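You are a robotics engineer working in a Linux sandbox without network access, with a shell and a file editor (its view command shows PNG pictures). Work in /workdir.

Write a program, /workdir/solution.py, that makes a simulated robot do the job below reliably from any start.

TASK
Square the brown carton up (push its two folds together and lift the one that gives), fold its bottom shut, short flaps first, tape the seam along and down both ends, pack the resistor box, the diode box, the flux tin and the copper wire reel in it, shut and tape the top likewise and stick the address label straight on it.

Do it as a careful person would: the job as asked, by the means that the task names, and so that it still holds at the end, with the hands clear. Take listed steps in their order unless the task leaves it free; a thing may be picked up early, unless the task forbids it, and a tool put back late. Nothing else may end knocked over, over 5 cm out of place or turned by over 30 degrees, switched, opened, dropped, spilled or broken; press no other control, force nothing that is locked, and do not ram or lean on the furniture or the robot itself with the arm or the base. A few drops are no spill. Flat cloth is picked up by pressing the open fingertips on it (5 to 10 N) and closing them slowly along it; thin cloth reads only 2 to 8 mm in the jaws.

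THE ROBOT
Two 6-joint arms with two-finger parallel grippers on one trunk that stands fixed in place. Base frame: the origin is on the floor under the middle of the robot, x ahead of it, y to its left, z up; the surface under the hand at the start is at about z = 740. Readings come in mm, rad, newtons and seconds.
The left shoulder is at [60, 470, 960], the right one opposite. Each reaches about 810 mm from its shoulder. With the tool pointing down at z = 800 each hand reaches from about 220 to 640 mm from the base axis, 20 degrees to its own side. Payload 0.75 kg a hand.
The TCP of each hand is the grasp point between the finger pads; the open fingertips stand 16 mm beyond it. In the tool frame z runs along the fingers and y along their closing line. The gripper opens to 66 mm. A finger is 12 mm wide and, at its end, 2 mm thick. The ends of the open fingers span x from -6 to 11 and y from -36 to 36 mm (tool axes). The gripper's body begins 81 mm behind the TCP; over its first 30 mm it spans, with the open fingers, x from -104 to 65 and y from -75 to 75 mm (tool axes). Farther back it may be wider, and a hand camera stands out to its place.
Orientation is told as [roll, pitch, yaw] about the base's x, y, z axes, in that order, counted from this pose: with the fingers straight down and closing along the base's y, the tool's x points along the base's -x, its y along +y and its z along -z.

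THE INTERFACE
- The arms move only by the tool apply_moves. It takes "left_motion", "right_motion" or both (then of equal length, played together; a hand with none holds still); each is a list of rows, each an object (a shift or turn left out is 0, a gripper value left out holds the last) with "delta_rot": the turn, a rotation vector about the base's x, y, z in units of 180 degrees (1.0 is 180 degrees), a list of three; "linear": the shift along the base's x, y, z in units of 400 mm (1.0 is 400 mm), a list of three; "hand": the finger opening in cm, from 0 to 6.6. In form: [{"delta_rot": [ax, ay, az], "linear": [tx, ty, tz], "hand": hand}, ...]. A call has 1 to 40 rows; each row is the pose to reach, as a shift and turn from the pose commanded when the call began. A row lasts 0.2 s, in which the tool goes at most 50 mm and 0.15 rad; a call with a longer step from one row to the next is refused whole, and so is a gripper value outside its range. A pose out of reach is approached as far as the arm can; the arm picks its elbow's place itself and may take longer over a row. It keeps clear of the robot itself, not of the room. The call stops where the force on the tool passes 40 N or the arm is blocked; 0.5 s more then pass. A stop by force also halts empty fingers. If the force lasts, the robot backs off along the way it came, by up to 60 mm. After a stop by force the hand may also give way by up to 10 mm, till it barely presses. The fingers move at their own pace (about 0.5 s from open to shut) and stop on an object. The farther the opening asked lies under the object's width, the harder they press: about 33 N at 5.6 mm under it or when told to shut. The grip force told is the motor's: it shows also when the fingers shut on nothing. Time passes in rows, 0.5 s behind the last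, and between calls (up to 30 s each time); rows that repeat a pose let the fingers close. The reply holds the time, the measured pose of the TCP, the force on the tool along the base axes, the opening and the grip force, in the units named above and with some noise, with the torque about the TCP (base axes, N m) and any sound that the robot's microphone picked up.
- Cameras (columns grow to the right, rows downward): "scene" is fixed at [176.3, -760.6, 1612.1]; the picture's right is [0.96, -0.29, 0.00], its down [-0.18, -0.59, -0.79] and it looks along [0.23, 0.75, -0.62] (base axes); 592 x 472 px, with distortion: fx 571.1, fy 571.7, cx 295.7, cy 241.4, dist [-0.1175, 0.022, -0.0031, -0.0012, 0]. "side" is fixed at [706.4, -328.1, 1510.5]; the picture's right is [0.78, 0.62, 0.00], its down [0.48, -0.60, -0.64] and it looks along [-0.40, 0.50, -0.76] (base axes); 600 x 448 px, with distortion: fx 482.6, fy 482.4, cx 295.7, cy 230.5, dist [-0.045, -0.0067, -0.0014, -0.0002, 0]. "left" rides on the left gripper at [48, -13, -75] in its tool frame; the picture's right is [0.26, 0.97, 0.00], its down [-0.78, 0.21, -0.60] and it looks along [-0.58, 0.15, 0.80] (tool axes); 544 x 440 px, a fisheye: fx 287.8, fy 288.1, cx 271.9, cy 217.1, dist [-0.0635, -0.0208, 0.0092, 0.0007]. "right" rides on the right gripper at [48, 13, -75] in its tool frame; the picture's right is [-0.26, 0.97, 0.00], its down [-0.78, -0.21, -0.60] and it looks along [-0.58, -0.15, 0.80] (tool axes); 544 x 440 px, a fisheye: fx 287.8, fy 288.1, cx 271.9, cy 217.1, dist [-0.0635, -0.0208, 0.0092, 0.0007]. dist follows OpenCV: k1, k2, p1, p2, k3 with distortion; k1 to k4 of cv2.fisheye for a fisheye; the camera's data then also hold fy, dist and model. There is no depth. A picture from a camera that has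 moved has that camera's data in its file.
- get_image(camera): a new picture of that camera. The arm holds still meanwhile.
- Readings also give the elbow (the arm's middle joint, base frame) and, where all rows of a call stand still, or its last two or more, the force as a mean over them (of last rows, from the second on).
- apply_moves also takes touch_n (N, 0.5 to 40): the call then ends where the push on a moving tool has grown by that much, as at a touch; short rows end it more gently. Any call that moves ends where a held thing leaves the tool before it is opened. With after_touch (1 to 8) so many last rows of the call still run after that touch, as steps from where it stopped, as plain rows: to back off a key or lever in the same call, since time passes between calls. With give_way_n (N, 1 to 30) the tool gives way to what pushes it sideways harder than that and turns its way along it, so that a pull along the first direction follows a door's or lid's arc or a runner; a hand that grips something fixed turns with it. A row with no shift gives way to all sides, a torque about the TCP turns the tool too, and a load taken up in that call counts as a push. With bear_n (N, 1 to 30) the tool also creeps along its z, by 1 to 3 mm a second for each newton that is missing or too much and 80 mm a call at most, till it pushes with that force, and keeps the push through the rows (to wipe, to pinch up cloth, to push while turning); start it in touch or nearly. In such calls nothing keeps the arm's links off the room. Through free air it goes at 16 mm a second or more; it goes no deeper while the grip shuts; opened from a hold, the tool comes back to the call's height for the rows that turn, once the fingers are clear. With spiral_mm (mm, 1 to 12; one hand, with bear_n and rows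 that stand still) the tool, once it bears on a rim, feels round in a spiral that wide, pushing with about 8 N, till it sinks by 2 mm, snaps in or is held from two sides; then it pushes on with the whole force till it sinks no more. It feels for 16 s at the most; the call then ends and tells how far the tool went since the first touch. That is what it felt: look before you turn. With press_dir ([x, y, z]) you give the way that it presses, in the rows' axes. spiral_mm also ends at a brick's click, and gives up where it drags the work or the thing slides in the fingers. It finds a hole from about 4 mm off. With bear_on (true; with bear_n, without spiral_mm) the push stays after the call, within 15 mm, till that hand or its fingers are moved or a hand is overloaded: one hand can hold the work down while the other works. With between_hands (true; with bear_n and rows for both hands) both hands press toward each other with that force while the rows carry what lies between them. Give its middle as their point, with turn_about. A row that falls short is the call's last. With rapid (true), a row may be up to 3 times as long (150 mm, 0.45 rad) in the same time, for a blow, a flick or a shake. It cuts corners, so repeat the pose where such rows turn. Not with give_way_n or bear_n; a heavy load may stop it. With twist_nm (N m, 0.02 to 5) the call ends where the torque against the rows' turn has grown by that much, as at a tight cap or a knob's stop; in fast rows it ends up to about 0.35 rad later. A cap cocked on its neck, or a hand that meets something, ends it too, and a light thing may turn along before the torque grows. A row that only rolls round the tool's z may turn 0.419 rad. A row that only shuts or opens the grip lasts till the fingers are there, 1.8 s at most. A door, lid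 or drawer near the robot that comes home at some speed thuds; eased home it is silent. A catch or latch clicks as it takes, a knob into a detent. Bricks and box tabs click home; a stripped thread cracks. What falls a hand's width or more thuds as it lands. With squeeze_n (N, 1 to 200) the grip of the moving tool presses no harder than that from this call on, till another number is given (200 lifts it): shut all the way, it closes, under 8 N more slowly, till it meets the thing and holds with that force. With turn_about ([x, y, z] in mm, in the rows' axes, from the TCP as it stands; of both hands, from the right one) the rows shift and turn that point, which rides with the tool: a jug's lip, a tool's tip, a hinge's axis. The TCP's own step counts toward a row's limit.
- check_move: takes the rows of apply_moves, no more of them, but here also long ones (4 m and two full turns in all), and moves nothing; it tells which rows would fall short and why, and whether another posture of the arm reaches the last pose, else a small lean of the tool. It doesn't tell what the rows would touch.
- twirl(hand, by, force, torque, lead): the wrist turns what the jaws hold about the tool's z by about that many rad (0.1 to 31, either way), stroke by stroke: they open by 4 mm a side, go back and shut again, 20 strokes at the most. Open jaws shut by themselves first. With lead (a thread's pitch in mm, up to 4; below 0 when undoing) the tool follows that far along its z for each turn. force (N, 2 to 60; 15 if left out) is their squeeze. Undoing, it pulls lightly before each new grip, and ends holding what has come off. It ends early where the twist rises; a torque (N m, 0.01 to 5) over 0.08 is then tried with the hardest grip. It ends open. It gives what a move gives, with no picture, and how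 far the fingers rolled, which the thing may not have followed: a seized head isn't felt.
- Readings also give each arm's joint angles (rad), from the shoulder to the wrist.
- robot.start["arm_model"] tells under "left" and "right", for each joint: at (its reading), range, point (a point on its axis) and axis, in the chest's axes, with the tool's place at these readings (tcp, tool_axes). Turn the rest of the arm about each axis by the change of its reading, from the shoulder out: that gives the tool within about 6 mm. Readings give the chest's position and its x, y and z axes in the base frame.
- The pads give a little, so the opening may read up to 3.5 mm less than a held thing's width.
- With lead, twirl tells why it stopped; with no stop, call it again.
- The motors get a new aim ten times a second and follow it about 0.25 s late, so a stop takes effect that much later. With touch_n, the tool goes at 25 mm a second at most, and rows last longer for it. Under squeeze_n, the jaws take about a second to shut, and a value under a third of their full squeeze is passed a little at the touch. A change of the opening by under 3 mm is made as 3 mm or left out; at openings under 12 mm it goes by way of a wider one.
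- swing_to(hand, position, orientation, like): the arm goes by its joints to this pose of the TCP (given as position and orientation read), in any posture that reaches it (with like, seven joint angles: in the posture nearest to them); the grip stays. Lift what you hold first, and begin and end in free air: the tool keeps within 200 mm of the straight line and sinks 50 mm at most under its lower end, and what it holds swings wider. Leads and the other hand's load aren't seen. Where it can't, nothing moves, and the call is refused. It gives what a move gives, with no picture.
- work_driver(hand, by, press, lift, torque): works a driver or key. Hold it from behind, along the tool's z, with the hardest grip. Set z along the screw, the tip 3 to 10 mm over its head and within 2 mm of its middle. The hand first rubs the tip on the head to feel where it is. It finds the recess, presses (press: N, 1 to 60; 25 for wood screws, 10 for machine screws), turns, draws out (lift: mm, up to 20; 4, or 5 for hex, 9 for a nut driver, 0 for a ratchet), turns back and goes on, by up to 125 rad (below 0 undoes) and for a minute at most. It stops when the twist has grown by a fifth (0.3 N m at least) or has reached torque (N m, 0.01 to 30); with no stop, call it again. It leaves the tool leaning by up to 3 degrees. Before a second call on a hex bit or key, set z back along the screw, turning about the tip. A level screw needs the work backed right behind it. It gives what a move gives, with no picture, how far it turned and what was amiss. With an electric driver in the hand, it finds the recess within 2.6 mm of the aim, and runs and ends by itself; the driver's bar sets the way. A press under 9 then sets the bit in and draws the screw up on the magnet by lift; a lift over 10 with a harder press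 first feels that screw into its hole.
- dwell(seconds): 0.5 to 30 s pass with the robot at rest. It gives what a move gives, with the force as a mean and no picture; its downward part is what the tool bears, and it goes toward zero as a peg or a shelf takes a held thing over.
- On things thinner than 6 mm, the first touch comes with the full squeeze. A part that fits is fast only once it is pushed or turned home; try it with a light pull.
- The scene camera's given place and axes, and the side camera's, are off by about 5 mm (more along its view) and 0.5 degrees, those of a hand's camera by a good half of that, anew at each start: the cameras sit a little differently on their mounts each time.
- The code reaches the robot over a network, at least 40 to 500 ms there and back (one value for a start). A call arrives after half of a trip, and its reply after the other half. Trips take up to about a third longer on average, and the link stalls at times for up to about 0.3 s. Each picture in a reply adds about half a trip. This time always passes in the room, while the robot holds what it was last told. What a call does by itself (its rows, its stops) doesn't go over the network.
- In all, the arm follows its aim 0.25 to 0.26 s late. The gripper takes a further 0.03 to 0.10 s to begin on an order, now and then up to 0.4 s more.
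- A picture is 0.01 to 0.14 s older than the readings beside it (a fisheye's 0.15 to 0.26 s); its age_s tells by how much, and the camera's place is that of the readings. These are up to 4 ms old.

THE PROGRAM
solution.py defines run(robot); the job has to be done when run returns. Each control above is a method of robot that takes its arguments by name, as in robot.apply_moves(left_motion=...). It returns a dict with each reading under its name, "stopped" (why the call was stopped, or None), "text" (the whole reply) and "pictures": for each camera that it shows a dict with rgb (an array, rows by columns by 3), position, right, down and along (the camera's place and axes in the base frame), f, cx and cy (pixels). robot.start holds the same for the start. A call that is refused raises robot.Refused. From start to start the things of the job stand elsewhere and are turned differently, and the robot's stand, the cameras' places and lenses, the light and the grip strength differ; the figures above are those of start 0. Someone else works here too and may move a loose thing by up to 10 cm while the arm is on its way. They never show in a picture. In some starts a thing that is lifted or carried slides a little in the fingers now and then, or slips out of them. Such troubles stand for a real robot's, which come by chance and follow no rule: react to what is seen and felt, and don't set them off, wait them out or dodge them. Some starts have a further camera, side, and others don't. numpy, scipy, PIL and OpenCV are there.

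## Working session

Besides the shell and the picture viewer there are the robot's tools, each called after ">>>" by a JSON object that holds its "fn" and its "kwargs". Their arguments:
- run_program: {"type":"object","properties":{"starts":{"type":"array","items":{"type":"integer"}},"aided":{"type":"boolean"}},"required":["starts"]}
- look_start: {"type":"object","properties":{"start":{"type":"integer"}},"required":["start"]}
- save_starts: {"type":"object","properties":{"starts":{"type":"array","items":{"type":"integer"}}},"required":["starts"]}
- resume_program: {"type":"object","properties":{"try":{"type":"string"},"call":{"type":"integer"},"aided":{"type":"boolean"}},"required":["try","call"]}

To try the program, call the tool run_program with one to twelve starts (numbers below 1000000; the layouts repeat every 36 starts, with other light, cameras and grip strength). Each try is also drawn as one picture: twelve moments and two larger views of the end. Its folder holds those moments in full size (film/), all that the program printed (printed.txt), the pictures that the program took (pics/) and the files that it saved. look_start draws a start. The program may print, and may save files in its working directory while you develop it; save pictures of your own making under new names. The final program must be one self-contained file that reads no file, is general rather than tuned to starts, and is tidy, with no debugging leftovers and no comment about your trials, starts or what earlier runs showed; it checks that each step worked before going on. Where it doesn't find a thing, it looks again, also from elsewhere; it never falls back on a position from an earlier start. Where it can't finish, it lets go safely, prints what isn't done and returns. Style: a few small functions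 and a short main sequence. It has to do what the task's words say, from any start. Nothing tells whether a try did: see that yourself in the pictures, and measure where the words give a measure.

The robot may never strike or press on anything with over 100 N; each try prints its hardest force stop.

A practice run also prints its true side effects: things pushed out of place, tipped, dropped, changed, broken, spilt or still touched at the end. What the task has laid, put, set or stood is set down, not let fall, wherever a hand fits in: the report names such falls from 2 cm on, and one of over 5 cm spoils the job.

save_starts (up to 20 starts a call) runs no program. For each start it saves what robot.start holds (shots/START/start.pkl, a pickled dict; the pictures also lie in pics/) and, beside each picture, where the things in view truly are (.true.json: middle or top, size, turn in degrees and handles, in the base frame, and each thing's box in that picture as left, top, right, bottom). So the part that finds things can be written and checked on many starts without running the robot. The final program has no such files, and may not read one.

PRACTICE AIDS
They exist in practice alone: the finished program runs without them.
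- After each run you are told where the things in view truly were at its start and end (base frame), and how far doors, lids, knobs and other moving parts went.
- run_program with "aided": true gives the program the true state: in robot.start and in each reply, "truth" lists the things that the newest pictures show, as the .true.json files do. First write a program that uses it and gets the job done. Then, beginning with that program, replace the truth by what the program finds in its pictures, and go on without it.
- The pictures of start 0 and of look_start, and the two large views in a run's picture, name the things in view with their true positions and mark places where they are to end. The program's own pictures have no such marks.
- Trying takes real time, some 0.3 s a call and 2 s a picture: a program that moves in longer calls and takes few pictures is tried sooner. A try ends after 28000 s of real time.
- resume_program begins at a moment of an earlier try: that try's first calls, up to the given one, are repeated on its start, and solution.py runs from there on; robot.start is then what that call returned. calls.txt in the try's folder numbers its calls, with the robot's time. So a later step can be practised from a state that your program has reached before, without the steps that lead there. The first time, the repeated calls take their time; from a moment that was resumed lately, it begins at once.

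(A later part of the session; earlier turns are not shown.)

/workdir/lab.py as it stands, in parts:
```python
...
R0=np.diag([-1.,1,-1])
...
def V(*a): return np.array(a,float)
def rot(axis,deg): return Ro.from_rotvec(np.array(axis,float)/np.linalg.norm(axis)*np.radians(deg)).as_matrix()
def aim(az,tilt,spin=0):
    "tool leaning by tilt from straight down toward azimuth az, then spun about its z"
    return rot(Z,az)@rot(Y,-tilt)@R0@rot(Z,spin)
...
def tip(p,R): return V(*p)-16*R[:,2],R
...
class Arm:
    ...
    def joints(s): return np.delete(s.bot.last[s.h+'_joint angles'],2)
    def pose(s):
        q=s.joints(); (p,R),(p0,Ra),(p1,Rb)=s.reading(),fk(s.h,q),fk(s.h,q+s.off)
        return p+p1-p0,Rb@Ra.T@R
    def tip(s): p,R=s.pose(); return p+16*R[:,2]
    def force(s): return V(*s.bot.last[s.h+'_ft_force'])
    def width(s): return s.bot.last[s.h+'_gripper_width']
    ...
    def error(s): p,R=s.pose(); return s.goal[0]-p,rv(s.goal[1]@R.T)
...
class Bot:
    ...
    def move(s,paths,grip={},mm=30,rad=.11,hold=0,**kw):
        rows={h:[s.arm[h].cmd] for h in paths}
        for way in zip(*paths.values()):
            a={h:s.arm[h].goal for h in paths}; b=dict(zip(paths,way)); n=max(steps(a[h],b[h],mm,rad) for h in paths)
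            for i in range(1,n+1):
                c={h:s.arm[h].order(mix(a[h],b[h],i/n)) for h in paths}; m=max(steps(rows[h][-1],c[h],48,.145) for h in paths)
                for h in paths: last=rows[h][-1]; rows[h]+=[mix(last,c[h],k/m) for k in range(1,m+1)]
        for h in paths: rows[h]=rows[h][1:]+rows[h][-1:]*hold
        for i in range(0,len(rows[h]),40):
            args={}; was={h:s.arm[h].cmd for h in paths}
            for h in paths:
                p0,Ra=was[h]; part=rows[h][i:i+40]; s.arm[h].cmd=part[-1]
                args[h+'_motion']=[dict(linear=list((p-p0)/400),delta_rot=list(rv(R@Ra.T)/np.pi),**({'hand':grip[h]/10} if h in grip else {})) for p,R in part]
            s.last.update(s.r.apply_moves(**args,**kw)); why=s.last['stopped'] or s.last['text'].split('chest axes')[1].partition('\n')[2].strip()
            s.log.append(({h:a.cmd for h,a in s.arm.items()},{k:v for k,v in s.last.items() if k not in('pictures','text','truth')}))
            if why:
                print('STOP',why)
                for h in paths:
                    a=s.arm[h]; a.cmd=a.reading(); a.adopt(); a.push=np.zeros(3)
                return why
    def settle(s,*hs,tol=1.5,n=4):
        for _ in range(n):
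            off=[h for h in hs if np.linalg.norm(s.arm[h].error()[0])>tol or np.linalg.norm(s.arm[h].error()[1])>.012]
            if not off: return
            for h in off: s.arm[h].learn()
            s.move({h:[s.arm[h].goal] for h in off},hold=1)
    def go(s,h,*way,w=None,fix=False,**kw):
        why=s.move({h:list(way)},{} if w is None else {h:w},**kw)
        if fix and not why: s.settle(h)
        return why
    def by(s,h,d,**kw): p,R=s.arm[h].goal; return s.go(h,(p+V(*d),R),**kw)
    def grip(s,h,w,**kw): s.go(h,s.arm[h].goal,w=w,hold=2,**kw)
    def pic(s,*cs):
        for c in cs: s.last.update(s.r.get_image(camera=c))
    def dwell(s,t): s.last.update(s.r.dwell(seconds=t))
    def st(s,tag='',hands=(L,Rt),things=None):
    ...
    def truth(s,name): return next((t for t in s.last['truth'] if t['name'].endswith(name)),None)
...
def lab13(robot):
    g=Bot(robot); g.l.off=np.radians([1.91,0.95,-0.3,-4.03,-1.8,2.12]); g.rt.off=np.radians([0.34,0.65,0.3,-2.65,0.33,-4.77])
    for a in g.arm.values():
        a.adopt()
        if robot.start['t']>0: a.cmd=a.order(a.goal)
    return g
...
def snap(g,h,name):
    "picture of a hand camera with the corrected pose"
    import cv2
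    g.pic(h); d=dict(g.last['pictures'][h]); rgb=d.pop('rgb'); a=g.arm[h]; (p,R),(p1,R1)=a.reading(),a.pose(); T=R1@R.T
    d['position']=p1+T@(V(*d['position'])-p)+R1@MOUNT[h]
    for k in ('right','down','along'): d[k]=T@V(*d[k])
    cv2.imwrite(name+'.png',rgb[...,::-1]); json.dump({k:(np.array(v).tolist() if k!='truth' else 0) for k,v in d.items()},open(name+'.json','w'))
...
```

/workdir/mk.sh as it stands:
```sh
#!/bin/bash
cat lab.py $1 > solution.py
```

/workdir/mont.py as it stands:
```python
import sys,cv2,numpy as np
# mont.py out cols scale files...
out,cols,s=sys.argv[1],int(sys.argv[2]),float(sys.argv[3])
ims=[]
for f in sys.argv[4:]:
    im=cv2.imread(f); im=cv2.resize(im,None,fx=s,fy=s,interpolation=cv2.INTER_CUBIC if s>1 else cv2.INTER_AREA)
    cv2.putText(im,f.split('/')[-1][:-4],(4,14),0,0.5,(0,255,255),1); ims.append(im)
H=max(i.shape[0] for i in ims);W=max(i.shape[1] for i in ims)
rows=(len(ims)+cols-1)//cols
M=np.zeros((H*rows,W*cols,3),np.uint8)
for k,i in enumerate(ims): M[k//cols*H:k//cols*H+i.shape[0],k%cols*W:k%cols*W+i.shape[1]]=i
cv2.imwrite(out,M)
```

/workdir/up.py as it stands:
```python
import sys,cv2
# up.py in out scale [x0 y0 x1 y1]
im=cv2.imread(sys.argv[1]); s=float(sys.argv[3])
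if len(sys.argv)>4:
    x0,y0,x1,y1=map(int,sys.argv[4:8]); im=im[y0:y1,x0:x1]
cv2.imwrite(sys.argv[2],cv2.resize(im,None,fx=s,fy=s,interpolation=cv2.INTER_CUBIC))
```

```bash
cd /workdir; grep -v UNRE runs/014_start13/printed.txt | head -13;  python3 mont.py v/a.png 3 1 runs/014_start13/b.png runs/014_start13/c.png $(ls runs/014_start13/pics/*side.png | tail -1)
```

```text
over t8 tcp [358. 533. 803.] F [1. 1. 2.] T [0.02 0.06 0.  ] w45.0 f0 gun c [-85.  16.  34.] h [ 8. -0. 34.] 0.0 0
down t13 tcp [358. 532. 768.] F [-5. -2.  2.] T [-0.04  0.09  0.03] w45.0 f0 gun c [-85.  18.  -1.] h [ 8.  1. -1.] 0.0 0
grip t14 tcp [358. 532. 768.] F [-4. -2.  3.] T [0.12 0.06 0.  ] w21.8 f22 gun c [-85.  18.  -1.] h [ 8.  0. -1.] 0.0 0
arc15 t16 tcp [372. 533. 829.] F [-1.  0. -7.] T [-0.13  0.11  0.  ] w21.8 f22 gun c [-83.  19.  23.] h [ 7.  1. -0.] 1.0 15
arc30 t18 tcp [403. 534. 882.] F [ 1.  0. -7.] T [-0.06  0.15  0.02] w21.8 f22 gun c [-76.  19.  45.] h [ 6.  1. -0.] 1.0 29
arc45 t20 tcp [448. 533. 926.] F [-6. -0. -4.] T [-0.1   0.14 -0.01] w21.8 f22 gun c [-63.  19.  65.] h [5. 2. 2.] 1.0 43
arc60 t22 tcp [501. 535. 958.] F [-8. -1. -4.] T [-0.13  0.1   0.01] w21.8 f22 gun c [-48.  19.  79.] h [5. 2. 3.] 2.0 56
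arc70 t23 tcp [541. 535. 970.] F [-9. -1. -7.] T [-0.07  0.11 -0.01] w21.8 f22 gun c [-39.  21.  85.] h [4. 3. 3.] 2.0 63
lift t25 tcp [ 542.  535. 1006.] F [-1. -0. -8.] T [-0.13  0.08 -0.03] w21.8 f22 gun c [-35.  19.  88.] h [4. 2. 4.] 2.0 66
dwell t29 tcp [ 543.  534. 1007.] F [ 1.  0. -6.] T [-0.14  0.1  -0.02] w21.8 f23 gun c [-34.  20.  88.] h [5. 3. 3.] 2.0 66
tilt0 t32 tcp [ 504.  435. 1071.] F [ 0.  0. -7.] T [-0.11  0.17  0.05] w21.8 f22 gun c [-35.  20.  89.] h [4. 2. 4.] 2.0 66
tilt-10 t34 tcp [ 502.  432. 1071.] F [-10.   0. -10.] T [-0.05 -0.02  0.01] w21.8 f22 gun c [-34.  19.  91.] h [5. 2. 5.] 3.0 75
tilt-20 t36 tcp [ 502.  432. 1070.] F [-9.  0. -9.] T [-0.07 -0.07 -0.04] w21.8 f22 gun c [-33.  20.  91.] h [5. 2. 6.] 6.0 82
```

View /workdir/v/a.png

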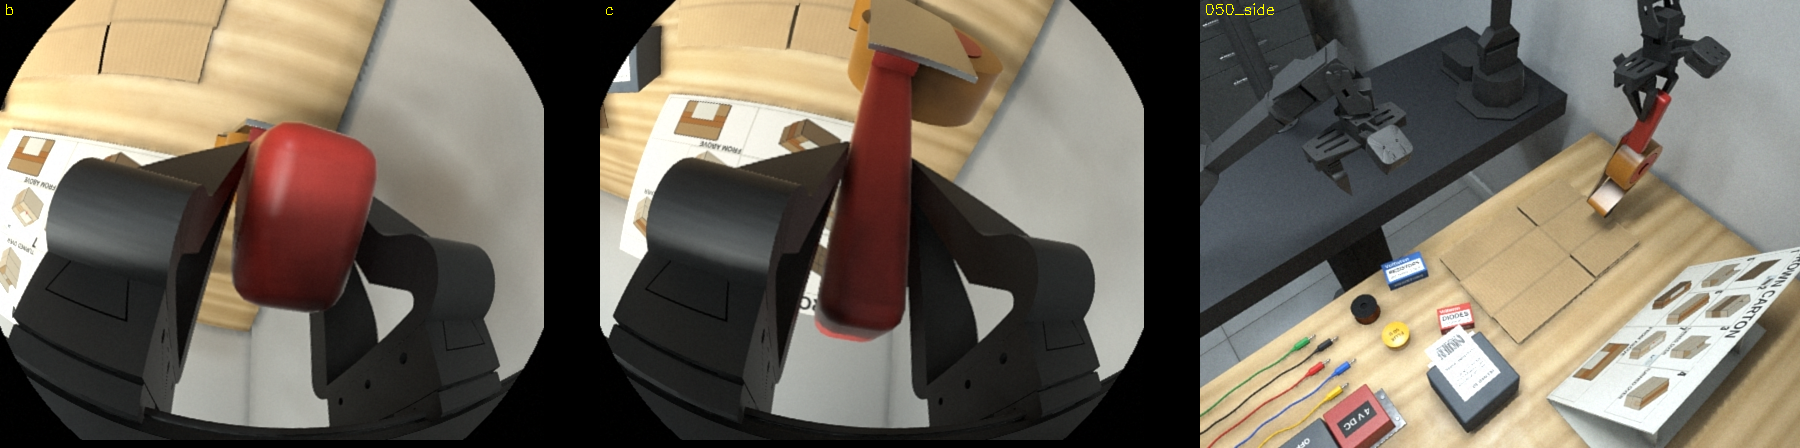

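```bash
cd /workdir
cat >> lab.py <<'E'
def gunrel(g):
    "roller centre and gun axes (u,v,w columns) in the tool frame, from truth"
    t=g.truth('tape gun'); p,R=g.l.pose(); c=(V(*t['centre'])-p)@R; h=(V(*t['handles'][0])-p)@R; d=c-h
    a=np.arctan2(d[2],-d[0]); b=np.arcsin(d[1]/np.linalg.norm(d))-np.arctan2(17,93)
    G=rot(Y,np.degrees(a))@R0@rot(Z,np.degrees(b))
    return c+G@V(142.5,-51.5,0),G,np.degrees(a),np.degrees(b)
def gunst(g,tag=''):
    if g.truth('tape gun') is None: print(tag,'no gun'); return
    r,G,a,b=gunrel(g); p,R=g.l.pose(); I=lambda v:','.join('%d'%round(x) for x in v)
    print(tag,'t%.0f'%g.last['t'],'roller',I(p+R@r),'rel',I(r),'a%.0f b%.0f'%(a,b),'e',I(g.l.error()[0]),'F',I(g.l.force()),'T',I(100*V(*g.last['left_wrist_torque'])),'w%.1f f%.0f'%(g.l.width(),g.last['left_finger_force']))
def takegun(g,x0=358,y0=532,rel=90):
    R=aim(0,0)
    g.go(L,tip((x0,y0,860),R),w=45); g.go(L,tip((x0,y0,790),R),fix=True); g.go(L,tip((x0,y0,752),R),mm=10,fix=True)
    g.grip(L,0); g.l.push=V(0,0,3); c=V(596,y0,740); d=V(x0,y0,768)-c
    g.go(L,*[(c+rot(Y,a)@d,aim(0,t)) for a,t in ((10,0),(20,15),(30,30),(40,rel-40),(50,rel-50),(60,rel-60),(68,rel-68))],mm=15); g.l.push=V(0,0,4.5)
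    g.by(L,(-20,0,40),mm=10,hold=1); gunst(g,'taken')
def gunpose(rel,p,lean=0,az=0):
    "tool pose that puts the roller at p, the gun leaning back (toward its blade) by lean; trailing side toward +y turned by az"
    W=rot(Z,az)@rot(X,-lean)@np.array([[0,0,1],[0,1,0],[-1,0,0.]]); R=W@rel[1].T
    return V(*p)-R@rel[0],R
E
cat > e6.py <<'E'
def run(robot):
    g=lab13(robot); g.pic('side'); takegun(g); rel=gunrel(g)
    RR=aim(60,42)
    g.move({L:[gunpose(rel,(420,430,830))],Rt:[tip((400,110,800),RR)]},{Rt:0},mm=20); g.settle(L,Rt); gunst(g,'hang'); rel=gunrel(g)
    g.rt.push=V(0,0,-8); g.go(Rt,tip((400,110,754),RR),mm=10)
    g.go(L,gunpose(rel,(420,430,775)),fix=True); gunst(g,'over')
    g.l.push=V(0,0,0); g.go(L,gunpose(rel,(420,430,762)),mm=4,hold=2); gunst(g,'on'); snap(g,Rt,'r0')
    for y in (420,400,380,350,320,290):
        g.go(L,gunpose(rel,(420,y,763)),mm=6,hold=1); gunst(g,'y%d'%y)
    g.st(); snap(g,Rt,'r1'); g.pic('side')
    g.l.push=V(0,0,4.5)
    for y,z in ((290,775),(280,790),(270,810),(260,830)):
        g.go(L,gunpose(rel,(420,y,z)),mm=6,hold=1); gunst(g,'z%d'%z)
    g.st(); snap(g,Rt,'r2'); g.pic('side')
E
./mk.sh e6.py
```

```text
(no output)
```

>>> {"fn": "run_program", "kwargs": {"starts": [13], "aided": true}}

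```text
start 13: the program ran to its end; ended at 50 s after 35 calls; force stops 0; side effects: pc carton back is still touched; pc gun is still touched; picture: runs/015_start13/film.png
truly, at the start (base frame, mm): resistor box middle [296.0, 14.0, 755.0], turned 74.0 degrees; brown carton inside top [395.0, 345.0, 818.0], turned -90.0 degrees; diode box middle [450.0, 29.0, 754.0], turned 63.0 degrees; flux tin middle [406.0, -80.0, 753.0], turned -90.0 degrees; copper wire reel middle [320.0, -96.0, 756.0], turned -90.0 degrees; address label middle [545.0, -25.0, 815.0], turned -90.0 degrees; brown carton left bottom flap middle [355.0, 380.0, 748.0], turned to 0.0 degrees (shut 90.0, open 0.0); brown carton front bottom flap middle [351.0, 345.0, 742.0], turned to 0.0 degrees (shut 90.0, open 0.0); brown carton left wall middle [440.0, 380.0, 748.0], turned to 2.0 degrees (shut 90.0, open 0.0); brown carton back bottom flap middle [351.0, 195.0, 751.0], turned to 0.0 degrees (shut 90.0, open 0.0); brown carton right bottom flap middle [355.0, 160.0, 744.0], turned to -0.0 degrees (shut 90.0, open 0.0); red tape gun middle [443.0, 550.0, 769.0], turned 0.0 degrees; brown carton left top flap middle [525.0, 380.0, 748.0], turned to 0.0 degrees (shut 90.0, open 0.0); black banana plug middle [329.0, -191.0, 746.0], turned 90.0 degrees; brown carton front top flap middle [529.0, 345.0, 742.0], turned to 0.0 degrees (shut 90.0, open 0.0); brown carton back wall middle [440.0, 195.0, 751.0], turned to 178.0 degrees (shut 90.0, open 0.0)
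truly, at the end (base frame, mm): resistor box middle [296.0, 14.0, 755.0], turned 74.0 degrees; brown carton inside top [395.0, 346.0, 822.0], turned -89.0 degrees; diode box middle [450.0, 29.0, 754.0], turned 63.0 degrees; flux tin middle [406.0, -80.0, 753.0], turned -90.0 degrees; copper wire reel middle [320.0, -96.0, 756.0], turned -90.0 degrees; address label middle [545.0, -25.0, 815.0], turned -90.0 degrees; brown carton right bottom flap middle [358.0, 163.0, 742.0], turned to 0.1 degrees (shut 90.0, open 0.0); brown carton right wall middle [443.0, 165.0, 742.0], turned to 2.0 degrees (shut 90.0, open 0.0); brown carton back bottom flap middle [354.0, 198.0, 749.0], turned to 0.0 degrees (shut 90.0, open 0.0); brown carton back wall middle [443.0, 200.0, 749.0], turned to 178.0 degrees (shut 90.0, open 0.0); red tape gun middle [422.0, 313.0, 971.0], turned -122.0 degrees; brown carton right top flap middle [528.0, 166.0, 742.0], turned to -0.0 degrees (shut 90.0, open 0.0); brown carton back top flap middle [531.0, 201.0, 750.0], turned to 0.0 degrees (shut 90.0, open 0.0); label feeder middle [571.0, -25.0, 777.0], turned -90.0 degrees; brown carton front bottom flap middle [351.0, 348.0, 746.0], turned to 0.0 degrees (shut 90.0, open 0.0); brown carton left bottom flap middle [354.0, 383.0, 753.0], turned to 0.0 degrees (shut 90.0, open 0.0)
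truly, parts that move: brown carton left bottom flap turns from 90 (shut) to 0 (open) degrees: 0 at the start, 0 to 0 on the way, 0 at the end; brown carton front bottom flap turns from 90 (shut) to 0 (open) degrees: 0 at the start, 0 to 0 on the way, 0 at the end; brown carton left wall turns from 90 (shut) to 0 (open) degrees: 2 at the start, 2 to 2 on the way, 2 at the end; brown carton back bottom flap turns from 90 (shut) to 0 (open) degrees: 0 at the start, 0 to 0 on the way, 0 at the end; brown carton right bottom flap turns from 90 (shut) to 0 (open) degrees: -0 at the start, -0 to 0.1 on the way, 0.1 at the end; brown carton left top flap turns from 90 (shut) to 0 (open) degrees: 0 at the start, 0 to 0 on the way, 0 at the end; brown carton front top flap turns from 90 (shut) to 0 (open) degrees: 0 at the start, 0 to 0 on the way, 0 at the end; brown carton back wall turns from 90 (shut) to 0 (open) degrees: 178 at the start, 178 to 178 on the way, 178 at the end
taken t18 roller 598,501,780 rel 9,-30,243 a92 b1 e -3,0,3 F 0,-1,-8 T -10,10,2 w21.8 f22
hang t26 roller 415,428,827 rel 13,-31,246 a92 b1 e 1,0,0 F 4,0,-3 T -12,-8,0 w21.8 f22
over t30 roller 423,428,775 rel 11,-33,246 a92 b0 e -1,0,0 F 6,0,-3 T -10,13,-3 w21.8 f22
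on t32 roller 420,426,765 rel 13,-35,246 a92 b-0 e 0,-1,-2 F 0,0,5 T -21,17,0 w21.8 f22
y420 t34 roller 419,415,765 rel 12,-35,246 a92 b-0 e 2,0,-1 F -4,2,-1 T -14,-20,3 w21.8 f22
y400 t36 roller 420,396,765 rel 12,-34,245 a92 b-0 e 0,0,-1 F -5,1,0 T -16,4,-3 w21.8 f22
y380 t37 roller 422,380,764 rel 11,-33,246 a92 b-0 e 0,-1,-1 F -5,2,2 T -13,-2,3 w21.8 f22
y350 t39 roller 421,349,764 rel 11,-33,246 a92 b0 e 0,-1,-1 F -5,2,1 T -22,-16,2 w21.8 f22
y320 t41 roller 423,321,765 rel 11,-34,246 a92 b-0 e 0,-2,-2 F -4,4,2 T -11,-16,-1 w21.8 f22
y290 t43 roller 422,290,765 rel 12,-33,246 a93 b-0 e 0,-1,-2 F -4,2,3 T -21,-13,-1 w21.8 f23
 t43 |l 423,325,995 e0,-1,-2 F-4,2,3 w22 |r 397,113,752 e3,-2,2 F-2,-1,6 w0 | lw2@439,384,753 rw2@443,164,742
z775 t45 roller 421,289,776 rel 10,-33,245 a92 b-0 e 1,0,0 F 0,1,-6 T -12,6,-1 w21.8 f22
z790 t46 roller 420,280,789 rel 12,-34,246 a93 b-0 e 0,0,1 F -6,2,-7 T -17,-8,3 w21.8 f22
z810 t48 roller 420,271,809 rel 12,-31,246 a93 b0 e 0,0,2 F -5,3,-8 T -17,-5,-1 w21.8 f22
z830 t50 roller 420,261,829 rel 12,-32,246 a93 b0 e -1,0,1 F -6,3,-8 T -16,-3,-1 w21.8 f22
 t50 |l 424,295,1059 e-1,0,1 F-6,3,-8 w22 |r 397,113,752 e3,-3,2 F-3,-4,9 w0 | rw2@443,165,742
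```

```bash
cd /workdir; d=runs/015_start13; s=($(ls $d/pics/*side.png | tail -2)); python3 up.py ${s[0]} v/b.png 2 250 120 550 340;  python3 up.py ${s[1]} v/c.png 2 250 120 550 340; python3 mont.py v/a.png 3 1 $d/r1.png $d/r2.png v/c.png
```

```text
(no output)
```

View /workdir/v/a.png

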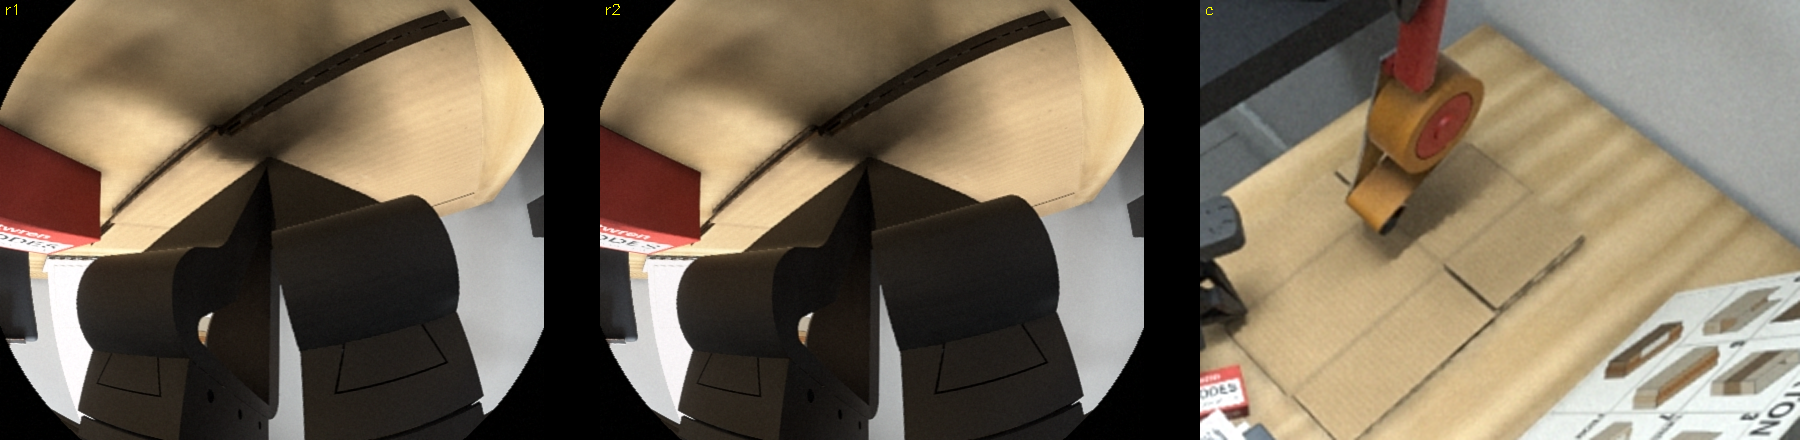

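```bash
cd /workdir; cat > e6.py <<'E'
def run(robot):
    g=lab13(robot); g.pic('side'); takegun(g); rel=gunrel(g)
    RR=aim(60,42)
    g.move({L:[gunpose(rel,(420,430,830))],Rt:[tip((400,110,800),RR)]},{Rt:0},mm=20); g.settle(L,Rt); gunst(g,'hang'); rel=gunrel(g)
    g.rt.push=V(0,0,-5); g.go(Rt,tip((400,130,754),RR),mm=10)
    for x,lean,F in ((470,0,10),(410,25,6),(350,-25,6)):
        y0=400 if lean>0 else 430
        g.l.push=V(0,0,4.5); g.go(L,gunpose(rel,(x,y0,800),lean)); g.go(L,gunpose(rel,(x,y0,775),lean),fix=True); rel=gunrel(g)
        g.l.push=V(0,0,4.5-F); g.go(L,gunpose(rel,(x,y0,762),lean),mm=4,hold=6); gunst(g,'on')
        for y in (y0-20,y0-100):
            g.go(L,gunpose(rel,(x,y,762),lean),mm=5,hold=1); gunst(g,'y%d'%y)
        g.l.push=V(0,0,4.5); g.go(L,gunpose(rel,(x,y-20,800),lean),mm=6,hold=1); gunst(g,'up'); g.pic('side')
E
./mk.sh e6.py
```

```text
(no output)
```

>>> {"fn": "run_program", "kwargs": {"starts": [13], "aided": true}}

```text
start 13: the program ran to its end; ended at 81 s after 48 calls; force stops 0; side effects: pc carton back is still touched; pc gun is still touched; picture: runs/016_start13/film.png
truly, at the start (base frame, mm): resistor box middle [296.0, 14.0, 755.0], turned 74.0 degrees; brown carton inside top [395.0, 345.0, 818.0], turned -90.0 degrees; diode box middle [450.0, 29.0, 754.0], turned 63.0 degrees; flux tin middle [406.0, -80.0, 753.0], turned -90.0 degrees; copper wire reel middle [320.0, -96.0, 756.0], turned -90.0 degrees; address label middle [545.0, -25.0, 815.0], turned -90.0 degrees; brown carton left bottom flap middle [355.0, 380.0, 748.0], turned to 0.0 degrees (shut 90.0, open 0.0); brown carton front bottom flap middle [351.0, 345.0, 742.0], turned to 0.0 degrees (shut 90.0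, open 0.0); brown carton left wall middle [440.0, 380.0, 748.0], turned to 2.0 degrees (shut 90.0, open 0.0); brown carton back bottom flap middle [351.0, 195.0, 751.0], turned to 0.0 degrees (shut 90.0, open 0.0); brown carton right bottom flap middle [355.0, 160.0, 744.0], turned to -0.0 degrees (shut 90.0, open 0.0); red tape gun middle [443.0, 550.0, 769.0], turned 0.0 degrees; brown carton left top flap middle [525.0, 380.0, 748.0], turned to 0.0 degrees (shut 90.0, open 0.0); black banana plug middle [329.0, -191.0, 746.0], turned 90.0 degrees; brown carton front top flap middle [529.0, 345.0, 742.0], turned to 0.0 degrees (shut 90.0, open 0.0); brown carton back wall middle [440.0, 195.0, 751.0], turned to 178.0 degrees (shut 90.0, open 0.0)
truly, at the end (base frame, mm): resistor box middle [296.0, 14.0, 755.0], turned 74.0 degrees; brown carton inside top [398.0, 350.0, 822.0], turned -90.0 degrees; diode box middle [450.0, 29.0, 754.0], turned 63.0 degrees; flux tin middle [406.0, -80.0, 753.0], turned -90.0 degrees; copper wire reel middle [320.0, -96.0, 756.0], turned -90.0 degrees; address label middle [545.0, -25.0, 815.0], turned -90.0 degrees; brown carton right bottom flap middle [358.0, 168.0, 742.0], turned to 0.1 degrees (shut 90.0, open 0.0); brown carton right wall middle [443.0, 168.0, 742.0], turned to 2.0 degrees (shut 90.0, open 0.0); brown carton back bottom flap middle [354.0, 203.0, 749.0], turned to 0.0 degrees (shut 90.0, open 0.0); brown carton back wall middle [443.0, 203.0, 749.0], turned to 178.0 degrees (shut 90.0, open 0.0); red tape gun middle [352.0, 299.0, 954.0], turned 89.0 degrees; brown carton right top flap middle [528.0, 168.0, 742.0], turned to 0.0 degrees (shut 90.0, open 0.0); brown carton back top flap middle [532.0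, 203.0, 749.0], turned to 0.0 degrees (shut 90.0, open 0.0); brown carton front bottom flap middle [354.0, 353.0, 746.0], turned to -0.0 degrees (shut 90.0, open 0.0); label feeder middle [571.0, -25.0, 777.0], turned -90.0 degrees; brown carton left bottom flap middle [358.0, 388.0, 753.0], turned to 0.4 degrees (shut 90.0, open 0.0)
truly, parts that move: brown carton left bottom flap turns from 90 (shut) to 0 (open) degrees: 0 at the start, 0 to 0.4 on the way, 0.4 at the end; brown carton front bottom flap turns from 90 (shut) to 0 (open) degrees: 0 at the start, 0 to 0.1 on the way, -0 at the end; brown carton left wall turns from 90 (shut) to 0 (open) degrees: 2 at the start, 2 to 2 on the way, 2 at the end; brown carton back bottom flap turns from 90 (shut) to 0 (open) degrees: 0 at the start, 0 to 0 on the way, 0 at the end; brown carton right bottom flap turns from 90 (shut) to 0 (open) degrees: -0 at the start, -0 to 0.1 on the way, 0.1 at the end; brown carton left top flap turns from 90 (shut) to 0 (open) degrees: 0 at the start, 0 to 0 on the way, 0 at the end; brown carton front top flap turns from 90 (shut) to 0 (open) degrees: 0 at the start, 0 to 0.1 on the way, 0.1 at the end; brown carton back wall turns from 90 (shut) to 0 (open) degrees: 178 at the start, 178 to 178 on the way, 178 at the end
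taken t18 roller 605,499,785 rel 2,-34,241 a90 b-0 e -3,0,2 F 0,-1,-8 T -11,11,2 w21.8 f22
hang t26 roller 415,431,826 rel 6,-33,245 a90 b0 e 1,0,0 F 4,0,-3 T -8,-7,1 w21.8 f22
on t37 roller 467,429,759 rel 5,-36,244 a90 b-1 e 1,0,4 F 3,2,15 T -22,4,-8 w21.8 f22
y410 t39 roller 467,412,760 rel 5,-36,244 a91 b-1 e 2,-2,3 F -3,3,8 T -3,-4,0 w21.8 f22
y330 t43 roller 472,332,763 rel 3,-37,243 a90 b-1 e 1,-2,0 F -5,4,6 T -8,-9,-2 w21.8 f22
up t46 roller 471,309,799 rel 4,-35,244 a90 b-1 e 1,1,1 F -7,2,-8 T -12,-12,-5 w21.8 f22
on t54 roller 410,391,766 rel 3,-45,244 a90 b-2 e 0,1,1 F 0,0,2 T -60,4,0 w22.0 f22
y380 t56 roller 413,374,766 rel 0,-45,243 a89 b-2 e 0,0,1 F 6,2,-1 T -14,14,-7 w22.0 f22
y300 t60 roller 415,294,765 rel 1,-45,243 a90 b-2 e -1,0,1 F 6,2,0 T -29,16,-11 w22.0 f22
up t62 roller 411,279,800 rel 1,-37,245 a90 b-0 e 1,1,0 F -1,0,-8 T 12,-9,9 w21.8 f22
on t72 roller 350,435,763 rel 6,-34,247 a91 b-1 e 0,-2,-1 F -1,0,3 T 5,11,3 w21.8 f22
y410 t74 roller 351,414,763 rel 6,-34,247 a91 b-1 e 0,-2,-1 F -4,4,-3 T 9,-8,-9 w21.8 f22
y330 t78 roller 353,335,764 rel 4,-34,246 a91 b-1 e 0,-2,-1 F -4,5,-1 T 22,-6,-8 w21.8 f22
up t81 roller 352,314,803 rel 4,-32,247 a91 b-0 e 0,-2,-3 F -5,6,-8 T -36,-11,-3 w21.8 f22
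```

```bash
cd /workdir; cat > last.py <<'E'
import sys,glob,cv2,numpy as np
# last.py cam n scale [crop]: montage of last n pictures of that camera in the newest run
d=sorted(glob.glob('runs/*'))[-1]; cam,n,s=sys.argv[1],int(sys.argv[2]),float(sys.argv[3]); c=[int(x) for x in sys.argv[4:8]]
fs=sorted(glob.glob(d+'/pics/*_%s.png'%cam))[-n:] or sorted(glob.glob(d+'/%s*.png'%cam))[-n:]; ims=[]
for f in fs:
    im=cv2.imread(f)
    if c: im=im[c[1]:c[3],c[0]:c[2]]
    im=cv2.resize(im,None,fx=s,fy=s,interpolation=cv2.INTER_CUBIC if s>1 else cv2.INTER_AREA); cv2.putText(im,f.split('/')[-1][:-4],(2,12),0,.45,(0,255,255)); ims.append(im)
k=max(1,min(len(ims),1850//ims[0].shape[1])); k=int(np.ceil(len(ims)/np.ceil(len(ims)/k))); ims+=[ims[0]*0]*(-len(ims)%k)
cv2.imwrite('v/a.png',np.vstack([np.hstack(ims[i:i+k]) for i in range(0,len(ims),k)]))
E
python3 last.py side 3 1.7 250 120 550 340
```

```text
(no output)
```

View /workdir/v/a.png

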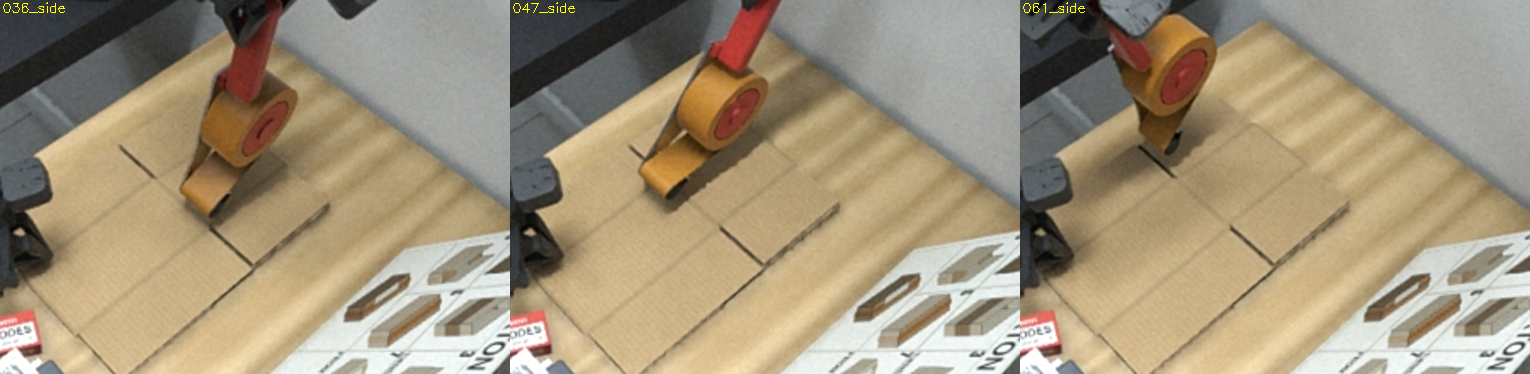

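```bash
cd /workdir
cat > e7.py <<'E'
XM=385
def LP(y,z,t): return tip(V(XM,y,z),aim(-90,t,-90))
def slide(g):
    R=aim(0,0)
    g.go(L,tip((440,290,800),R),w=66); g.go(L,tip((440,290,765),R),fix=True); g.l.push=V(0,0,-5)
    g.go(L,tip((440,290,752),R),mm=5,hold=1); g.st('press',(L,))
    g.go(L,tip((XM,290,752),R),mm=8,hold=1); g.st('slid',(L,)); g.l.push=V(0,0,0); g.by(L,(0,0,60))
def pop(g):
    RR=aim(65,42); y=g.truth('left wall')['centre'][1]+75; yr=y-370
    g.move({L:[LP(y+15,800,19)],Rt:[tip([XM,yr-15,800],RR)]},{L:0,Rt:0}); g.settle(L,Rt)
    g.move({L:[LP(y+13,755,19)],Rt:[tip([XM,yr-13,760],RR)]}); g.settle(L,Rt)
    g.l.push=V(0,0,-3)
    g.move({L:[LP(y+13,738,19)],Rt:[tip([XM,yr-13,741],RR)]},hold=1)
    g.move({L:[LP(y+1,738,19)],Rt:[tip([XM,yr,743],RR)]},mm=5,hold=1); g.st('in')
    def pose(h,th,P,tl=19):
        t=np.radians(th); D=np.sqrt(220**2+150**2+2*220*150*np.cos(t)); d=V(0,-np.sqrt(D*D-h*h),h)/D
        g.l.push=P*d*V(1,1,0)+V(0,0,-3); g.rt.push=-P*d*V(1,1,.5)
        return {L:[LP(yr+1-D*d[1],738,tl)],Rt:[tip([XM,yr,743+h],RR)]}
    for a in [(0,2,4),(45,2,4),(90,2,6),(90,2,12),(90,2,16),(90,2,19),(90,2,22)]:
        g.move(pose(*a),mm=8,hold=1); g.st(str(a))
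        if g.truth('left wall')['now']>25: break
    for a in [(110,47,4),(130,62,4,22),(142,75,4,36),(146,86,4,45),(140,72,3,34),(120,55,1,25),(95,38,0,20),(85,25,0,20)]:
        g.move(pose(*a),mm=8,hold=1); g.st(str(a))
    g.l.push=g.rt.push=V(0,0,0)
def run(robot):
    g=lab13(robot); g.pic('side'); slide(g); pop(g); g.pic('side')
E
./mk.sh e7.py
```

```text
(no output)
```

>>> {"fn": "run_program", "kwargs": {"starts": [13], "aided": true}}

```text
start 13: the program ran to its end; ended at 47 s after 33 calls; force stops 2, the hardest at 40 N; side effects: pc carton right bottom is still touched; picture: runs/017_start13/film.png
truly, at the start (base frame, mm): resistor box middle [296.0, 14.0, 755.0], turned 74.0 degrees; brown carton inside top [395.0, 345.0, 818.0], turned -90.0 degrees; diode box middle [450.0, 29.0, 754.0], turned 63.0 degrees; flux tin middle [406.0, -80.0, 753.0], turned -90.0 degrees; copper wire reel middle [320.0, -96.0, 756.0], turned -90.0 degrees; address label middle [545.0, -25.0, 815.0], turned -90.0 degrees; brown carton left bottom flap middle [355.0, 380.0, 748.0], turned to 0.0 degrees (shut 90.0, open 0.0); brown carton front bottom flap middle [351.0, 345.0, 742.0], turned to 0.0 degrees (shut 90.0, open 0.0); brown carton left wall middle [440.0, 380.0, 748.0], turned to 2.0 degrees (shut 90.0, open 0.0); brown carton back bottom flap middle [351.0, 195.0, 751.0], turned to 0.0 degrees (shut 90.0, open 0.0); brown carton right bottom flap middle [355.0, 160.0, 744.0], turned to -0.0 degrees (shut 90.0, open 0.0); red tape gun middle [443.0, 550.0, 769.0], turned 0.0 degrees; brown carton left top flap middle [525.0, 380.0, 748.0], turned to 0.0 degrees (shut 90.0, open 0.0); black banana plug middle [329.0,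 -191.0, 746.0], turned 90.0 degrees; brown carton front top flap middle [529.0, 345.0, 742.0], turned to 0.0 degrees (shut 90.0, open 0.0); brown carton back wall middle [440.0, 195.0, 751.0], turned to 178.0 degrees (shut 90.0, open 0.0)
truly, at the end (base frame, mm): brown carton middle [455.0, 298.0, 742.0], turned -94.0 degrees; resistor box middle [296.0, 14.0, 755.0], turned 74.0 degrees; diode box middle [450.0, 29.0, 754.0], turned 63.0 degrees; flux tin middle [406.0, -80.0, 753.0], turned -90.0 degrees; copper wire reel middle [320.0, -96.0, 756.0], turned -90.0 degrees; address label middle [545.0, -25.0, 815.0], turned -90.0 degrees; brown carton right bottom flap middle [358.0, 143.0, 798.0], turned to 1.0 degrees (shut 90.0, open 0.0); brown carton left bottom flap middle [375.0, 364.0, 800.0], turned to 1.5 degrees (shut 90.0, open 0.0); brown carton right wall middle [443.0, 136.0, 798.0], turned to 47.8 degrees (shut 90.0, open 0.0); brown carton left wall middle [460.0, 359.0, 801.0], turned to 47.8 degrees (shut 90.0, open 0.0); brown carton back bottom flap middle [359.0, 204.0, 857.0], turned to 0.0 degrees (shut 90.0, open 0.0); brown carton back wall middle [448.0, 197.0, 857.0], turned to 132.2 degrees (shut 90.0, open 0.0); red tape gun middle [443.0, 550.0, 769.0], turned 0.0 degrees; brown carton front bottom flap middle [366.0, 304.0, 742.0], turned to 0.2 degrees (shut 90.0, open 0.0); brown carton right top flap middle [528.0, 130.0, 798.0], turned to -0.0 degrees (shut 90.0, open 0.0); brown carton back top flap middle [536.0, 191.0, 857.0], turned to 0.0 degrees (shut 90.0, open 0.0)
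truly, parts that move: brown carton left bottom flap turns from 90 (shut) to 0 (open) degrees: 0 at the start, 0 to 3.5 on the way, 1.5 at the end; brown carton front bottom flap turns from 90 (shut) to 0 (open) degrees: 0 at the start, 0 to 0.2 on the way, 0.2 at the end; brown carton left wall turns from 90 (shut) to 0 (open) degrees: 2 at the start, 2 to 89.3 on the way, 47.8 at the end; brown carton back bottom flap turns from 90 (shut) to 0 (open) degrees: 0 at the start, 0 to 0 on the way, 0 at the end; brown carton right bottom flap turns from 90 (shut) to 0 (open) degrees: -0 at the start, -0 to 1 on the way, 1 at the end; brown carton left top flap turns from 90 (shut) to 0 (open) degrees: 0 at the start, 0 to 0 on the way, 0 at the end; brown carton front top flap turns from 90 (shut) to 0 (open) degrees: 0 at the start, 0 to 0.2 on the way, 0.2 at the end; brown carton back wall turns from 90 (shut) to 0 (open) degrees: 178 at the start, 90.7 to 178 on the way, 132.2 at the end
press t10 |l 436,291,747 e4,-1,5 F2,0,5 w66 | lw2@440,380,748 rw2@440,160,744
slid t12 |l 382,291,750 e3,-1,2 F6,-2,-3 w66 | lw2@438,380,748 rw2@438,160,744
STOP stopped in row 2 (right hand): the force on the tool passed its limit at 40 N (the readings are from after the stop); the commanded pose is now the measured one
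STOP stops so far: 1, the hardest at 40 N
in t29 |l 389,458,742 e0,0,0 F3,4,-3 w0 |r 389,90,744 e0,0,0 F-5,-8,6 w0 | lw2@442,387,749 rw2@443,167,744
STOP stops so far: 1, the hardest at 40 N
(0, 2, 4) t30 |l 389,458,741 e0,0,0 F3,11,-1 w0 |r 389,90,745 e0,0,0 F2,-6,-1 w0 | lw2@442,387,749 rw2@443,166,744
STOP stops so far: 1, the hardest at 40 N
(45, 2, 4) t32 |l 387,450,741 e0,0,0 F0,12,5 w0 |r 392,97,807 e0,0,0 F3,-5,-1 w0 | lb1 lw26@441,387,779 rw26@444,165,776
STOP stops so far: 1, the hardest at 40 N
(110, 47, 4) t35 |l 387,395,740 e0,0,0 F3,6,9 w0 |r 379,102,875 e0,0,0 F2,0,-2 w0 | lb3 lw62@439,360,811 rw62@431,137,812
STOP stops so far: 1, the hardest at 40 N
(130, 62, 4, 22) t36 |l 383,379,735 e0,0,0 F-2,22,26 w0 |r 381,95,892 e0,0,0 F0,-1,-3 w0 | lb2 lw63@436,350,813 rw63@433,127,826
STOP stopped in row 3 (left hand): the force on the tool passed its limit at 40 N (the readings are from after the stop); the commanded pose is now the measured one
(142, 75, 4, 36) t37 |l 383,375,736 e0,0,0 F1,-1,3 w0 |r 384,98,905 e0,0,0 F2,2,2 w0 | lb1 lw63@438,349,815 rw63@436,127,838
STOP stops so far: 2, the hardest at 40 N
(146, 86, 4, 45) t40 |l 384,320,736 e0,0,0 F-4,6,2 w0 |r 387,91,890 e0,0,0 F-1,-4,9 w0 | lb2 lw88@440,320,819 rw88@439,97,819
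STOP stops so far: 2, the hardest at 40 N
(140, 72, 3, 34) t41 |l 386,342,740 e0,0,0 F4,-1,-4 w0 |r 387,93,890 e0,0,0 F-2,-4,13 w0 | lb1 lw89@439,321,819 rw89@439,97,819
STOP stops so far: 2, the hardest at 40 N
(120, 55, 1, 25) t44 |l 390,393,744 e0,0,0 F4,0,-4 w0 |r 383,82,830 e0,0,0 F0,1,2 w0 | lb1 lw53@452,347,805 rb1 rw53@441,124,803
STOP stops so far: 2, the hardest at 40 N
(95, 38, 0, 20) t45 |l 389,422,744 e0,0,0 F3,0,-3 w0 |r 390,87,835 e0,0,0 F4,6,-2 w0 | lb1 lw50@457,355,803 rb1 rw50@443,133,800
STOP stops so far: 2, the hardest at 40 N
(85, 25, 0, 20) t47 |l 389,437,742 e0,0,0 F-2,-1,2 w0 |r 389,88,836 e0,0,0 F4,6,-2 w0 | lb1 lw47@460,359,801 rb1 rw47@443,136,798
```

```bash
cd /workdir; python3 - <<'E'
import re
s=open('lab.py').read()
s=s.replace("why=s.last['stopped'] or s.last['text'].split('chest axes')[1].partition('\\n')[2].strip()","why=s.last['stopped'] or ' '.join(x for x in s.last['text'].split('chest axes')[1].split('\\n')[1:] if not x.startswith('stops so far')).strip()")
open('lab.py','w').write(s)
E
grep -c "stops so far" lab.py; cat runs/017_start13/calls.txt | sed -n 8,24p | tr '\n' ';'; ls runs/017_start13/film; python3 mont.py v/a.png 2 1 runs/017_start13/film/0[67]*
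```

```text
1
8 9.6 s apply_moves;9 11.9 s apply_moves;10 13.0 s apply_moves;11 16.4 s apply_moves;12 17.4 s apply_moves;13 18.5 s apply_moves;14 19.8 s apply_moves;15 21.0 s apply_moves;16 22.1 s apply_moves;17 23.4 s apply_moves;18 24.5 s apply_moves;19 25.6 s apply_moves;20 26.6 s apply_moves;21 27.9 s apply_moves;22 29.3 s apply_moves;23 30.4 s apply_moves;24 32.5 s apply_moves;00_0s.png
01_6s.png
02_12s.png
03_12s.png
04_17s.png
05_23s.png
06_29s.png
07_35s.png
08_41s.png
09_41s.png
10_47s.png
11_47s.png
```

View /workdir/v/a.png

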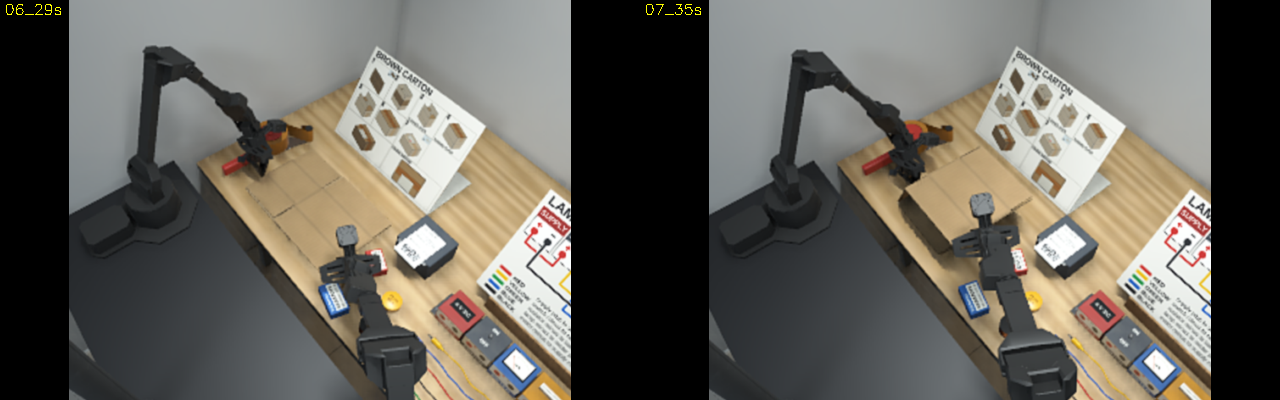

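```bash
cd /workdir; cat > e7.py <<'E'
XM=440
def cage(y,z,t,w=40): 
    R=aim(-90,t,-90); c=V(0,np.cos(np.radians(t)),-np.sin(np.radians(t)))
    return tip(V(XM,y,z)-c*w/2,R)
def square(g,over=130):
    RR=aim(58,32); y=g.truth('left wall')['centre'][1]+75; yr=y-370
    g.move({L:[cage(y+15,800,20)],Rt:[tip([XM,yr-15,800],RR)]},{L:40,Rt:0}); g.settle(L,Rt)
    g.move({L:[cage(y+13,755,20)],Rt:[tip([XM,yr-13,760],RR)]}); g.settle(L,Rt); print(g.rt.joints())
    g.l.push=V(0,0,-1); g.rt.push=V(0,0,-1)
    g.move({L:[cage(y+13,738,20)],Rt:[tip([XM,yr-13,743],RR)]},hold=1); g.st('down')
    g.move({L:[cage(y+1,738,20)],Rt:[tip([XM,yr,743],RR)]},mm=5,hold=1); g.st('in')
    def pose(h,P):
        d=V(0,np.sqrt(370**2-h*h),h)/370; g.l.push=-P*d*V(1,1,.5); g.rt.push=P*d*V(1,1,0)+V(0,0,-1)
        return {L:[cage(yr+1+370*d[1],738+h,20)],Rt:[tip([XM,yr,743],RR)]}
    for a in [(0,6),(40,8),(80,8),(80,12),(80,16),(80,19),(80,22)]:
        g.move(pose(*a),mm=8,hold=1); g.st(str(a))
        if g.truth('left wall')['now']>15: break
    def arc(th,d=0): t=np.radians(th); return cage(yr+150+(220-d)*np.cos(t),735+(220-d)*np.sin(t),20)
    g.rt.push=V(0,3,-1); g.l.push=V(0,-4,0)
    for th in (35,50,65,75):
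        g.move({L:[arc(th,th/8)],Rt:[g.rt.goal]},mm=10,hold=1); g.st('arc%d'%th)
    g.l.push=V(0,-3,-4); g.go(L,arc(75,14),hold=1); g.st('press')
    g.rt.push=V(0,0,0); g.by(Rt,(-30,-60,40)); g.by(Rt,(-60,-100,60)); g.st('away')
    for th in (90,105,120,over):
        g.go(L,arc(th,14),mm=10,hold=1); g.st('arc%d'%th)
    g.pic('side'); g.l.push=V(0,0,0)
    for th in (115,100,90,80):
        g.go(L,arc(th,8),mm=10,hold=1); g.st('back%d'%th)
    g.by(L,(0,20,50),hold=2); g.st('free'); g.dwell(5); g.st('5s')
def run(robot):
    g=lab13(robot); g.pic('side'); square(g); g.pic('side')
E
./mk.sh e7.py
```

```text
(no output)
```

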